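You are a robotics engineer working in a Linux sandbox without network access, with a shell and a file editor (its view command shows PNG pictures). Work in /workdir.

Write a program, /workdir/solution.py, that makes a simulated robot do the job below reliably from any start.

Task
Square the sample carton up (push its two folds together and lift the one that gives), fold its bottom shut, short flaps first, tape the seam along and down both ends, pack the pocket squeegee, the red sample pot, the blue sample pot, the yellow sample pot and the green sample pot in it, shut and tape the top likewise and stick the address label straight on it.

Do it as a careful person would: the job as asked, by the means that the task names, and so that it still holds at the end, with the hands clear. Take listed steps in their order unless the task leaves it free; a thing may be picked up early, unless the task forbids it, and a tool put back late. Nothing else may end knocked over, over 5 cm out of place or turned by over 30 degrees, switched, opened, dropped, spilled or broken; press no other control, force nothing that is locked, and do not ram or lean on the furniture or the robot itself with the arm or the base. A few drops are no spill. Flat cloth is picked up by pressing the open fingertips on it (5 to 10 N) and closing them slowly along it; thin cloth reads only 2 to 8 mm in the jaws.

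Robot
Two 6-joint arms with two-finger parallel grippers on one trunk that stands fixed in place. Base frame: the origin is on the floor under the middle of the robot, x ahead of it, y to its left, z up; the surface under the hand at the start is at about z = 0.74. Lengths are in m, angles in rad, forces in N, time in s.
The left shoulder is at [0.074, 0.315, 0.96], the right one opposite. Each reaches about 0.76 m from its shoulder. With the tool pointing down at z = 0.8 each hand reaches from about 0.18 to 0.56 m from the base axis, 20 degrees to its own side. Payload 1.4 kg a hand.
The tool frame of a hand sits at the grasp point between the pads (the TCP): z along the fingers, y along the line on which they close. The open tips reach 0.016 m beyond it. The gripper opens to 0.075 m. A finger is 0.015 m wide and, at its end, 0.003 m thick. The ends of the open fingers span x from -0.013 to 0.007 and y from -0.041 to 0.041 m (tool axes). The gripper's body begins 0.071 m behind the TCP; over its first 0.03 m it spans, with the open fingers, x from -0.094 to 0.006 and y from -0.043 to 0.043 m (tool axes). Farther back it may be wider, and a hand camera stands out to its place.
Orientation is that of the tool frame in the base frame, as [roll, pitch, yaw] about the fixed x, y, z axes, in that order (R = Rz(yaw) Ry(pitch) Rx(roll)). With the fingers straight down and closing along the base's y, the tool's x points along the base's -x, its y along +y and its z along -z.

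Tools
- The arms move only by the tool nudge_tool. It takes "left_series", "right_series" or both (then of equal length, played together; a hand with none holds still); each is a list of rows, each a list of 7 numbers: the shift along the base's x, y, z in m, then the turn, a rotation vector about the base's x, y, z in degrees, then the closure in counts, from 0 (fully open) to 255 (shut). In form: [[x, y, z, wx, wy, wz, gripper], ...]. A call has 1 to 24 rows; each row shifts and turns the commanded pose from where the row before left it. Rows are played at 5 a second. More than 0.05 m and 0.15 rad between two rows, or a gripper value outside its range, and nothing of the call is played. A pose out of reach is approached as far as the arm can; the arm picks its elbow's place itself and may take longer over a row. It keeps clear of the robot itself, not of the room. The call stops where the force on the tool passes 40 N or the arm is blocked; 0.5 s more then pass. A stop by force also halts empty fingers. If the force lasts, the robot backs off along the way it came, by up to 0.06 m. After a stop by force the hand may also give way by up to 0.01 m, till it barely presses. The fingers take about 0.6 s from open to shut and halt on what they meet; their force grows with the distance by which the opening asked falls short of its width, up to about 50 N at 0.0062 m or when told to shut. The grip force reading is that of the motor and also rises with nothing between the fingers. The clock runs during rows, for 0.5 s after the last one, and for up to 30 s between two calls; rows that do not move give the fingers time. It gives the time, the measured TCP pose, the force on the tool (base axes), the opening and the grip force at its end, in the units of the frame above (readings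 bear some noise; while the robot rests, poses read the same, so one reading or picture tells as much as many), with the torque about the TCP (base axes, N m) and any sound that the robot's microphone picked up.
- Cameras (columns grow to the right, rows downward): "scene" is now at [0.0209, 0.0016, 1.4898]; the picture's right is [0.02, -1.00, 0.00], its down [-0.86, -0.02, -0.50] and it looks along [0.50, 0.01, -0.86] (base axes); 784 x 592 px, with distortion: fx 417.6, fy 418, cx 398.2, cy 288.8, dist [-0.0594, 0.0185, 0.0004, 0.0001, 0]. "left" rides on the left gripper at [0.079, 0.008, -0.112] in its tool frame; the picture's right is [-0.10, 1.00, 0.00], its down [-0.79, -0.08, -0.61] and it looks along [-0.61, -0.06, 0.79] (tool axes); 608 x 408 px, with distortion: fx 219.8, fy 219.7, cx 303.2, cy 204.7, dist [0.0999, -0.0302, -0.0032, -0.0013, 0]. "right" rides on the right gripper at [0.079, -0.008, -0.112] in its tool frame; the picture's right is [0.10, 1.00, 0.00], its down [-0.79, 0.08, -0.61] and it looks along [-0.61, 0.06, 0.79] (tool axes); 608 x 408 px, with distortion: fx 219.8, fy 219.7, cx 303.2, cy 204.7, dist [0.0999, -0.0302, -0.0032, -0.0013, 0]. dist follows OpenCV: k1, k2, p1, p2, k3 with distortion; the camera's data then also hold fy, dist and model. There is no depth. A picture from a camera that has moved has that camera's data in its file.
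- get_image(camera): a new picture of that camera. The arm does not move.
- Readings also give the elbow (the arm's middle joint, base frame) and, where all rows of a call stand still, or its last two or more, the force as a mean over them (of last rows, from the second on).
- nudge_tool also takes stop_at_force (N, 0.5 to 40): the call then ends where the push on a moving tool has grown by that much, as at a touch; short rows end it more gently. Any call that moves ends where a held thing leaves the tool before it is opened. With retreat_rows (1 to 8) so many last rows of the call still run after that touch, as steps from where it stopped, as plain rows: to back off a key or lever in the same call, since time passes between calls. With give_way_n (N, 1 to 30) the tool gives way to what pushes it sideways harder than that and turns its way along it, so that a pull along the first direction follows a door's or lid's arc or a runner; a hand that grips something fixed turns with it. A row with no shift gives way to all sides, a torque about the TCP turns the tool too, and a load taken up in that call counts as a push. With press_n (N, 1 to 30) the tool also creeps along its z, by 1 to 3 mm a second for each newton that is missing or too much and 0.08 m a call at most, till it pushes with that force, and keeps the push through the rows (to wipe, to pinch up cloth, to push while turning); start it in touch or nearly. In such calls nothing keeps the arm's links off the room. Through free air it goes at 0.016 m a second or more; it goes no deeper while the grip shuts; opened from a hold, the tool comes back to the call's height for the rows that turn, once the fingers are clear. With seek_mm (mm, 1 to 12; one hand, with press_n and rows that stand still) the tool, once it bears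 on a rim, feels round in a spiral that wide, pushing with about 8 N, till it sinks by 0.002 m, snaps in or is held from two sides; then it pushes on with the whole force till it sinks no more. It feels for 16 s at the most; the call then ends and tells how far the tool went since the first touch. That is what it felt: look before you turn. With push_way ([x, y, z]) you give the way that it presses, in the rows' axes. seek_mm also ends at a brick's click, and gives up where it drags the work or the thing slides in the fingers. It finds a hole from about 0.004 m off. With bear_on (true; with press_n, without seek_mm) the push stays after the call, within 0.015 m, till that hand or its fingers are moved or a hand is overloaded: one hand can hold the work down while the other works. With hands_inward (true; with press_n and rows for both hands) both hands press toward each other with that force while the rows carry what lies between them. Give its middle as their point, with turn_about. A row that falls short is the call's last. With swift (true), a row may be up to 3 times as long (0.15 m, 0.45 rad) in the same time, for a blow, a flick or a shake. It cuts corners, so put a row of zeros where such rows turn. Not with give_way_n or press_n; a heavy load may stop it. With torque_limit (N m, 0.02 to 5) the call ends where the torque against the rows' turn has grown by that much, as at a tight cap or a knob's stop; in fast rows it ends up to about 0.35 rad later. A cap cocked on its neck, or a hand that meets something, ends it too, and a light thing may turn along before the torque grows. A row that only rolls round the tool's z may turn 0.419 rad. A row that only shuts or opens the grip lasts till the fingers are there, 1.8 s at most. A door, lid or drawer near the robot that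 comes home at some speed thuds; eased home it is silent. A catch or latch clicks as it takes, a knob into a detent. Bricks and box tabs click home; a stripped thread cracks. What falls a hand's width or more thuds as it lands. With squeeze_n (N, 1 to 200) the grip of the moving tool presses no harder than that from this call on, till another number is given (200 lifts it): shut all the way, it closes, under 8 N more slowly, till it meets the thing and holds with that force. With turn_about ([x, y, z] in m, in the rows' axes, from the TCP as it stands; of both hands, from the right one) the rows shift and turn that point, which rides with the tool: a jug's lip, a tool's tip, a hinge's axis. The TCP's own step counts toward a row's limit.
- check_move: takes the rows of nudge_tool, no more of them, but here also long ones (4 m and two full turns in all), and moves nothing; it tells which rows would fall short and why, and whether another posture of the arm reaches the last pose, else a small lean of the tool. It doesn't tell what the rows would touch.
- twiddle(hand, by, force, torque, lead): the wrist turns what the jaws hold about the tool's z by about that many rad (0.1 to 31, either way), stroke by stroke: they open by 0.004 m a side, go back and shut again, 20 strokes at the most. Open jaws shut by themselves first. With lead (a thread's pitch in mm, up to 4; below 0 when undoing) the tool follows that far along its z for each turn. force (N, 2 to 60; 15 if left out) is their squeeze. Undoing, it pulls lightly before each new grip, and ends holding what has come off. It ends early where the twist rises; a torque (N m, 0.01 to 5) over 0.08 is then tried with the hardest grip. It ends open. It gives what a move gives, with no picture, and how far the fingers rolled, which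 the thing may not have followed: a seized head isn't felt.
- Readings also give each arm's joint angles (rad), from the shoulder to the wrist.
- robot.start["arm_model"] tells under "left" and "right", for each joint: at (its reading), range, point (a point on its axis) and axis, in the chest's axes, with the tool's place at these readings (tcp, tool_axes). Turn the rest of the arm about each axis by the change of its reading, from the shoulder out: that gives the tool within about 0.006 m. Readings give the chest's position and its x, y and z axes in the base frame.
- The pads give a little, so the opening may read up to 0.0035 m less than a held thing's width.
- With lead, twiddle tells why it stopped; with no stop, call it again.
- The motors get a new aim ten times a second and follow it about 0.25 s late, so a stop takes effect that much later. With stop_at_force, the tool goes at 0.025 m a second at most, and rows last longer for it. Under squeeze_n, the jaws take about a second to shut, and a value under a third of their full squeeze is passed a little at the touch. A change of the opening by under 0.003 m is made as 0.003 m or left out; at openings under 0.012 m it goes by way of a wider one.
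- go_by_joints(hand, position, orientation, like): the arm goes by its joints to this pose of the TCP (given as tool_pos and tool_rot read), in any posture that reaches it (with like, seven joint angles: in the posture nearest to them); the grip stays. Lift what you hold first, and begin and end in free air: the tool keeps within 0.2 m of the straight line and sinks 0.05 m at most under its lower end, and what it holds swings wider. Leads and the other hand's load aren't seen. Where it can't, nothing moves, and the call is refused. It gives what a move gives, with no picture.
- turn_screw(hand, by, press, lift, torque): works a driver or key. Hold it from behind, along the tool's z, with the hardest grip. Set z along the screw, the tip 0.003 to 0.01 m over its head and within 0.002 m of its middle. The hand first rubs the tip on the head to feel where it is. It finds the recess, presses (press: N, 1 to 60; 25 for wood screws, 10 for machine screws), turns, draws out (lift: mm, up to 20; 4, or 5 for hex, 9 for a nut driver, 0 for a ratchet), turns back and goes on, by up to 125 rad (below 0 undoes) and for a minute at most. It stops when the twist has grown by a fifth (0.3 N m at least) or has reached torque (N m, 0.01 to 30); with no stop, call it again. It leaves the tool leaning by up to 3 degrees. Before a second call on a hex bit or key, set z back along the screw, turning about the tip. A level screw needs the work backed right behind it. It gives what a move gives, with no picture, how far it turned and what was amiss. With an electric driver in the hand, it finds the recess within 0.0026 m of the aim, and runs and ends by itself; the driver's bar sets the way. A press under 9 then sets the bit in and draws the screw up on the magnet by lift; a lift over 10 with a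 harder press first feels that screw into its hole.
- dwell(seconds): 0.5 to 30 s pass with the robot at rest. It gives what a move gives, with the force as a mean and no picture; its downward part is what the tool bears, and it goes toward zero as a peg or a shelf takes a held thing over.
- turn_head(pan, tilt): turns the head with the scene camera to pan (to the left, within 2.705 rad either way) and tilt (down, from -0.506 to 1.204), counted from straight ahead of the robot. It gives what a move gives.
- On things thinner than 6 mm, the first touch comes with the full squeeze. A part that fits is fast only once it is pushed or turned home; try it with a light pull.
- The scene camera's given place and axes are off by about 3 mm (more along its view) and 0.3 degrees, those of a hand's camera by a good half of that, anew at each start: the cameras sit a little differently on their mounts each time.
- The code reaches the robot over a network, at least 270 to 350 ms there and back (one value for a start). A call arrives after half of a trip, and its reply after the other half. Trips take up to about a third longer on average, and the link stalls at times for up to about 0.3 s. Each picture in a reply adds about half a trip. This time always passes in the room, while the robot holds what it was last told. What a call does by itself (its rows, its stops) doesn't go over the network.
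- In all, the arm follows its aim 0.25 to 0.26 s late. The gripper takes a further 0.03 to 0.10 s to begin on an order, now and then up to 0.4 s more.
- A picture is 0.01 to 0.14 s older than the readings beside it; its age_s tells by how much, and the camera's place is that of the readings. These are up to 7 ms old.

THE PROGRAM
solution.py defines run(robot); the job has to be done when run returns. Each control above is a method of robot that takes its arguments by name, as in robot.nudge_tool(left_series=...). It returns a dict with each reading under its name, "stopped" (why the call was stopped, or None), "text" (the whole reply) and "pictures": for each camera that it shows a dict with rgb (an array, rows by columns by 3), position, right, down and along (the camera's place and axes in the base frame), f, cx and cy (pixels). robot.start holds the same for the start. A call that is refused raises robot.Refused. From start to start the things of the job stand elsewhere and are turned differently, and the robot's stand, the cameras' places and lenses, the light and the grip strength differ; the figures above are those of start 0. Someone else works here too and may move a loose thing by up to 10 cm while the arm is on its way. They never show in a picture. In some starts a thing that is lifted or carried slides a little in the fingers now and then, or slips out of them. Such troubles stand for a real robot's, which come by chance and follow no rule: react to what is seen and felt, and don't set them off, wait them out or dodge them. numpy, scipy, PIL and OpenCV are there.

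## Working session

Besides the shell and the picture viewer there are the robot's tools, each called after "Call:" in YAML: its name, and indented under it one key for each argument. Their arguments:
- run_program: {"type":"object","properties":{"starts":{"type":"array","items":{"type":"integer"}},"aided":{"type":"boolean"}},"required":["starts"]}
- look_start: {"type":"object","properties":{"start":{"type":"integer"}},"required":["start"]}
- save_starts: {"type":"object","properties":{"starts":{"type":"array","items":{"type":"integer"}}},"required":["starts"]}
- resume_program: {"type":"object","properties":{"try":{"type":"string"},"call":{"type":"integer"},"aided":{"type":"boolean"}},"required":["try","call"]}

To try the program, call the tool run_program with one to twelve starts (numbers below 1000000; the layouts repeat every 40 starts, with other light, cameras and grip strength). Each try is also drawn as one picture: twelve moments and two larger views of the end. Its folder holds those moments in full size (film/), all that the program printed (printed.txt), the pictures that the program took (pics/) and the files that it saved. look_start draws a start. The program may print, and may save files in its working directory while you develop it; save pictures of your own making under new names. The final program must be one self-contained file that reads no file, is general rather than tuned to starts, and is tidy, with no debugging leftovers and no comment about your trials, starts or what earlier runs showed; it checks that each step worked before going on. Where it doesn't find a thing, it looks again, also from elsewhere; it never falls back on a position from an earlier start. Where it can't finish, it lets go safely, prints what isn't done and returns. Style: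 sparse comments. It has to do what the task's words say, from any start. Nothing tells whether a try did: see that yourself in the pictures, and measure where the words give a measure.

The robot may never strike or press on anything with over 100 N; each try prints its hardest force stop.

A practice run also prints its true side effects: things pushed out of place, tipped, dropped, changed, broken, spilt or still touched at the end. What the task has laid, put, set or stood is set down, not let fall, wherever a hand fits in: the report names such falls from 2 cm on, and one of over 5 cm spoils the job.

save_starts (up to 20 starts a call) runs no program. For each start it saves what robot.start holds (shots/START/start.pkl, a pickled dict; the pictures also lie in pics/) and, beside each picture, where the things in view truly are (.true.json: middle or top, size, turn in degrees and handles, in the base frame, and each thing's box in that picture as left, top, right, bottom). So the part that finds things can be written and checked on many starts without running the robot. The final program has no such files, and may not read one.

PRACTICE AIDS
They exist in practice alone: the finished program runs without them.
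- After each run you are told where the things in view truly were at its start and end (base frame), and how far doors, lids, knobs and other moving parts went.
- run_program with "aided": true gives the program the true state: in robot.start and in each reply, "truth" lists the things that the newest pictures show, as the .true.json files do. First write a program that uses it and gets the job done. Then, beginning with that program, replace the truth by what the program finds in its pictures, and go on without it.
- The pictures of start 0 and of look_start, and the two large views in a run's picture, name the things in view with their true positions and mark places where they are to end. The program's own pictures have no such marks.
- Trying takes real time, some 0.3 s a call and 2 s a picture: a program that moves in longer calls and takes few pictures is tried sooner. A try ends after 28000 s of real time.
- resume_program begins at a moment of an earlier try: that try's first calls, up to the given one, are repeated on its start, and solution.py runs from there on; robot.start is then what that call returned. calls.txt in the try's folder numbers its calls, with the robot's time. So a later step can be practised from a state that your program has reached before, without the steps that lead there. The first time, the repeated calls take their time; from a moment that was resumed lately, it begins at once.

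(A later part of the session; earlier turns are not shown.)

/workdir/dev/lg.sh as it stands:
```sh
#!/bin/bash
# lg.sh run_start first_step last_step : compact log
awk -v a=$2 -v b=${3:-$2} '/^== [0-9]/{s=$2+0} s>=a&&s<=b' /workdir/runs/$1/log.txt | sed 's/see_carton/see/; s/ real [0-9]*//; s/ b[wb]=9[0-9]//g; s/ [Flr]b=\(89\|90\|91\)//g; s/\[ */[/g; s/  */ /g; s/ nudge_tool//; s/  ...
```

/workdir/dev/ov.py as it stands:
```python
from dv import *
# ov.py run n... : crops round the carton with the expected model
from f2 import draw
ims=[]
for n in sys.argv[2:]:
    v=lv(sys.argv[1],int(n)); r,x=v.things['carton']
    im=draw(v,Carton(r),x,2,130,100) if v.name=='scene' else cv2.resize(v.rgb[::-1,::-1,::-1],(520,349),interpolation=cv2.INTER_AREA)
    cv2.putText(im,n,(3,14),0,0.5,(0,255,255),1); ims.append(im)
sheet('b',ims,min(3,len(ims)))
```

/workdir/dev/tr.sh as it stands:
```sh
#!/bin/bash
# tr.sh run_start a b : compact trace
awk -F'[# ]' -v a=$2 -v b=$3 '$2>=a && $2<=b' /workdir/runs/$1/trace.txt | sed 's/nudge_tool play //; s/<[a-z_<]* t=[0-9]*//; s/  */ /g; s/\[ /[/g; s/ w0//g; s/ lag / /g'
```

```bash
cd /workdir/dev && ./tr.sh 076_start64 594 603; echo; ./tr.sh 076_start64 621 629; echo; ./tr.sh 076_start67 670 676; echo; n=$(grep -n "fold_short" ../runs/076_start66/trace.txt | tail -1 | cut -d'#' -f2 | cut -d' ' -f1); ./tr.sh 076_start66 $((n-10)) $((n-2)); set -f; W=130 ./lg.sh 076_start66 13 13
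```

```text
#594 begin 
#595 begin | l [338 150 947] [-4 -2 0] 1d F [4 0 0] | r [337 -183 944] [1 -2 -3] 1d F [0 0 0] 
#597 descend | l [340 149 888] [-2 -2 1] 1d F [1 0 1] | r [336 -181 887] [0 -1 0] 0d F [0 -1 1] 
#598 descend | l [339 151 885] [-2 0 -2] 0d F [-4 -2 0] | r [336 -181 887] [-1 -1 0] 0d F [0 -1 1] 
#599 descend | l [342 151 888] [0 0 1] 0d F [-2 0 0] | r [336 -181 887] [-1 -1 0] 0d F [1 -1 0] 
#600 fold_short | l [343 94 893] [2 29 65] 9d F [3 10 4] | r [336 -127 895] [-1 -43 60] 6d F [-1 -12 3] 
#601 fold_short | l [331 105 843] [-9 40 16] 7d F [-2 7 20] | r [329 -129 845] [-8 -45 10] 8d F [-5 -14 20] 
#602 dwell wait fold_short | l [331 105 843] [-9 40 16] 7d F [-2 7 21] | r [329 -129 845] [-8 -45 10] 8d F [-4 -14 21] 
#603 fold_short | l [336 97 865] [-4 44 -26] 12d F [2 8 -2] | r [329 -125 865] [-8 -42 -26] 12d F [-2 -9 -2] 

#621 begin 
#622 begin | l [373 89 964] [-1 0 0] 1d F [-4 2 -1] | r [370 -209 962] [-1 -1 -2] 0d F [-2 0 0] 
#624 descend | l [373 88 907] [-2 -1 3] 1d F [0 -1 2] | r [370 -210 905] [-1 -3 1] 0d F [1 -1 1] 
#625 descend | l [373 89 901] [-2 0 -3] 1d F [-1 0 1] | r [370 -208 903] [-1 0 0] 0d F [0 0 0] 
#626 descend | l [375 89 904] [0 0 0] 0d F [3 0 0] | r [370 -208 903] [-1 0 0] 0d F [0 -1 1] 
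#627 fold_short | l [373 50 876] [-1 30 49] 6d F [2 12 4] | r [370 -169 888] [-2 -41 53] 3d F [-1 -14 7] 
#628 fold_short | l [366 59 847] [-7 39 20] 5d F [4 0 1] | r [367 -174 847] [-5 -45 12] 6d F [1 0 1] 
#629 let_go | l [367 59 847] [0 0 0] 0d F [2 1 2] | r [367 -174 847] [0 0 0] 0d F [1 0 1] 

#671 descend | l [381 110 889] [3 3 2] 0d F [-6 0 0] | r [372 -227 890] [0 -3 3] 0d F [-1 -1 1] 
#672 descend | l [378 105 887] [0 -2 0] 0d F [-3 -1 0] | r [370 -223 886] [-1 1 -2] 1d F [-4 0 0] 
#673 descend | l [377 106 887] [0 -1 -1] 0d F [5 -2 -1] | r [373 -223 886] [1 1 -1] 0d F [2 0 0] 
#674 fold_short | l [375 52 890] [-1 31 62] 10d F [-7 13 3] | r [371 -173 899] [-2 -45 64] 6d F [-3 -12 4] 
#675 fold_short | l [370 61 849] [-6 39 22] 4d F [3 0 1] | r [368 -176 848] [-5 -48 13] 7d F [0 -2 1] 
#676 let_go | l [370 61 849] [0 0 0] 0d F [2 -1 1] | r [368 -176 848] [0 0 0] 0d F [1 -2 1] 

#649 begin | l [378 105 950] [1 0 1] 1d F [2 0 1] | r [368 -224 949] [-4 0 0] 1d F [1 1 1] 
#651 descend | l [380 103 891] [3 -2 2] 1d F [-5 2 1] | r [370 -223 893] [-2 1 4] 1d F [0 0 1] 
#652 descend | l [377 105 887] [0 1 -2] 0d F [1 0 1] | r [372 -223 890] [0 0 1] 0d F [-2 0 2] 
#653 descend | l [376 105 887] [-1 0 -2] 0d F [-7 1 0] | r [372 -223 891] [0 1 2] 0d F [-1 1 0] 
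#654 fold_short | l [374 19 900] [-2 -1 73] 16d F [2 3 2] | r [371 -146 905] [-2 -17 70] 12d F [-5 -4 3] 
#655 fold_short | l [371 33 814] [-5 13 -14] 3d F [-5 -3 2] | r [368 -133 827] [-6 -4 -8] 2d F [3 4 4] 
#656 dwell wait fold_short | l [371 33 814] [-5 13 -13] 3d F [-1 -4 3] | r [367 -133 827] [-6 -4 -8] 2d F [1 3 4] 
#657 fold_short | l [375 7 890] [0 -2 -1] 0d F [3 -2 -1] | r [372 -127 887] [-1 0 -4] 1d F [1 1 -1] 
== 13 fold the short top flaps call 633 t=1371
 #647 see [409 -60 -90.8 87.9 0 -19 0 6] 0.80 | T rt=-20 rw=88
 arranged [409 -60 -90.8] need 61 stand 17 clamp 65
 #660 see [407 -56 -91.3 88.0 0 81 0 87] 0.79 | T rt=78 rw=88
```

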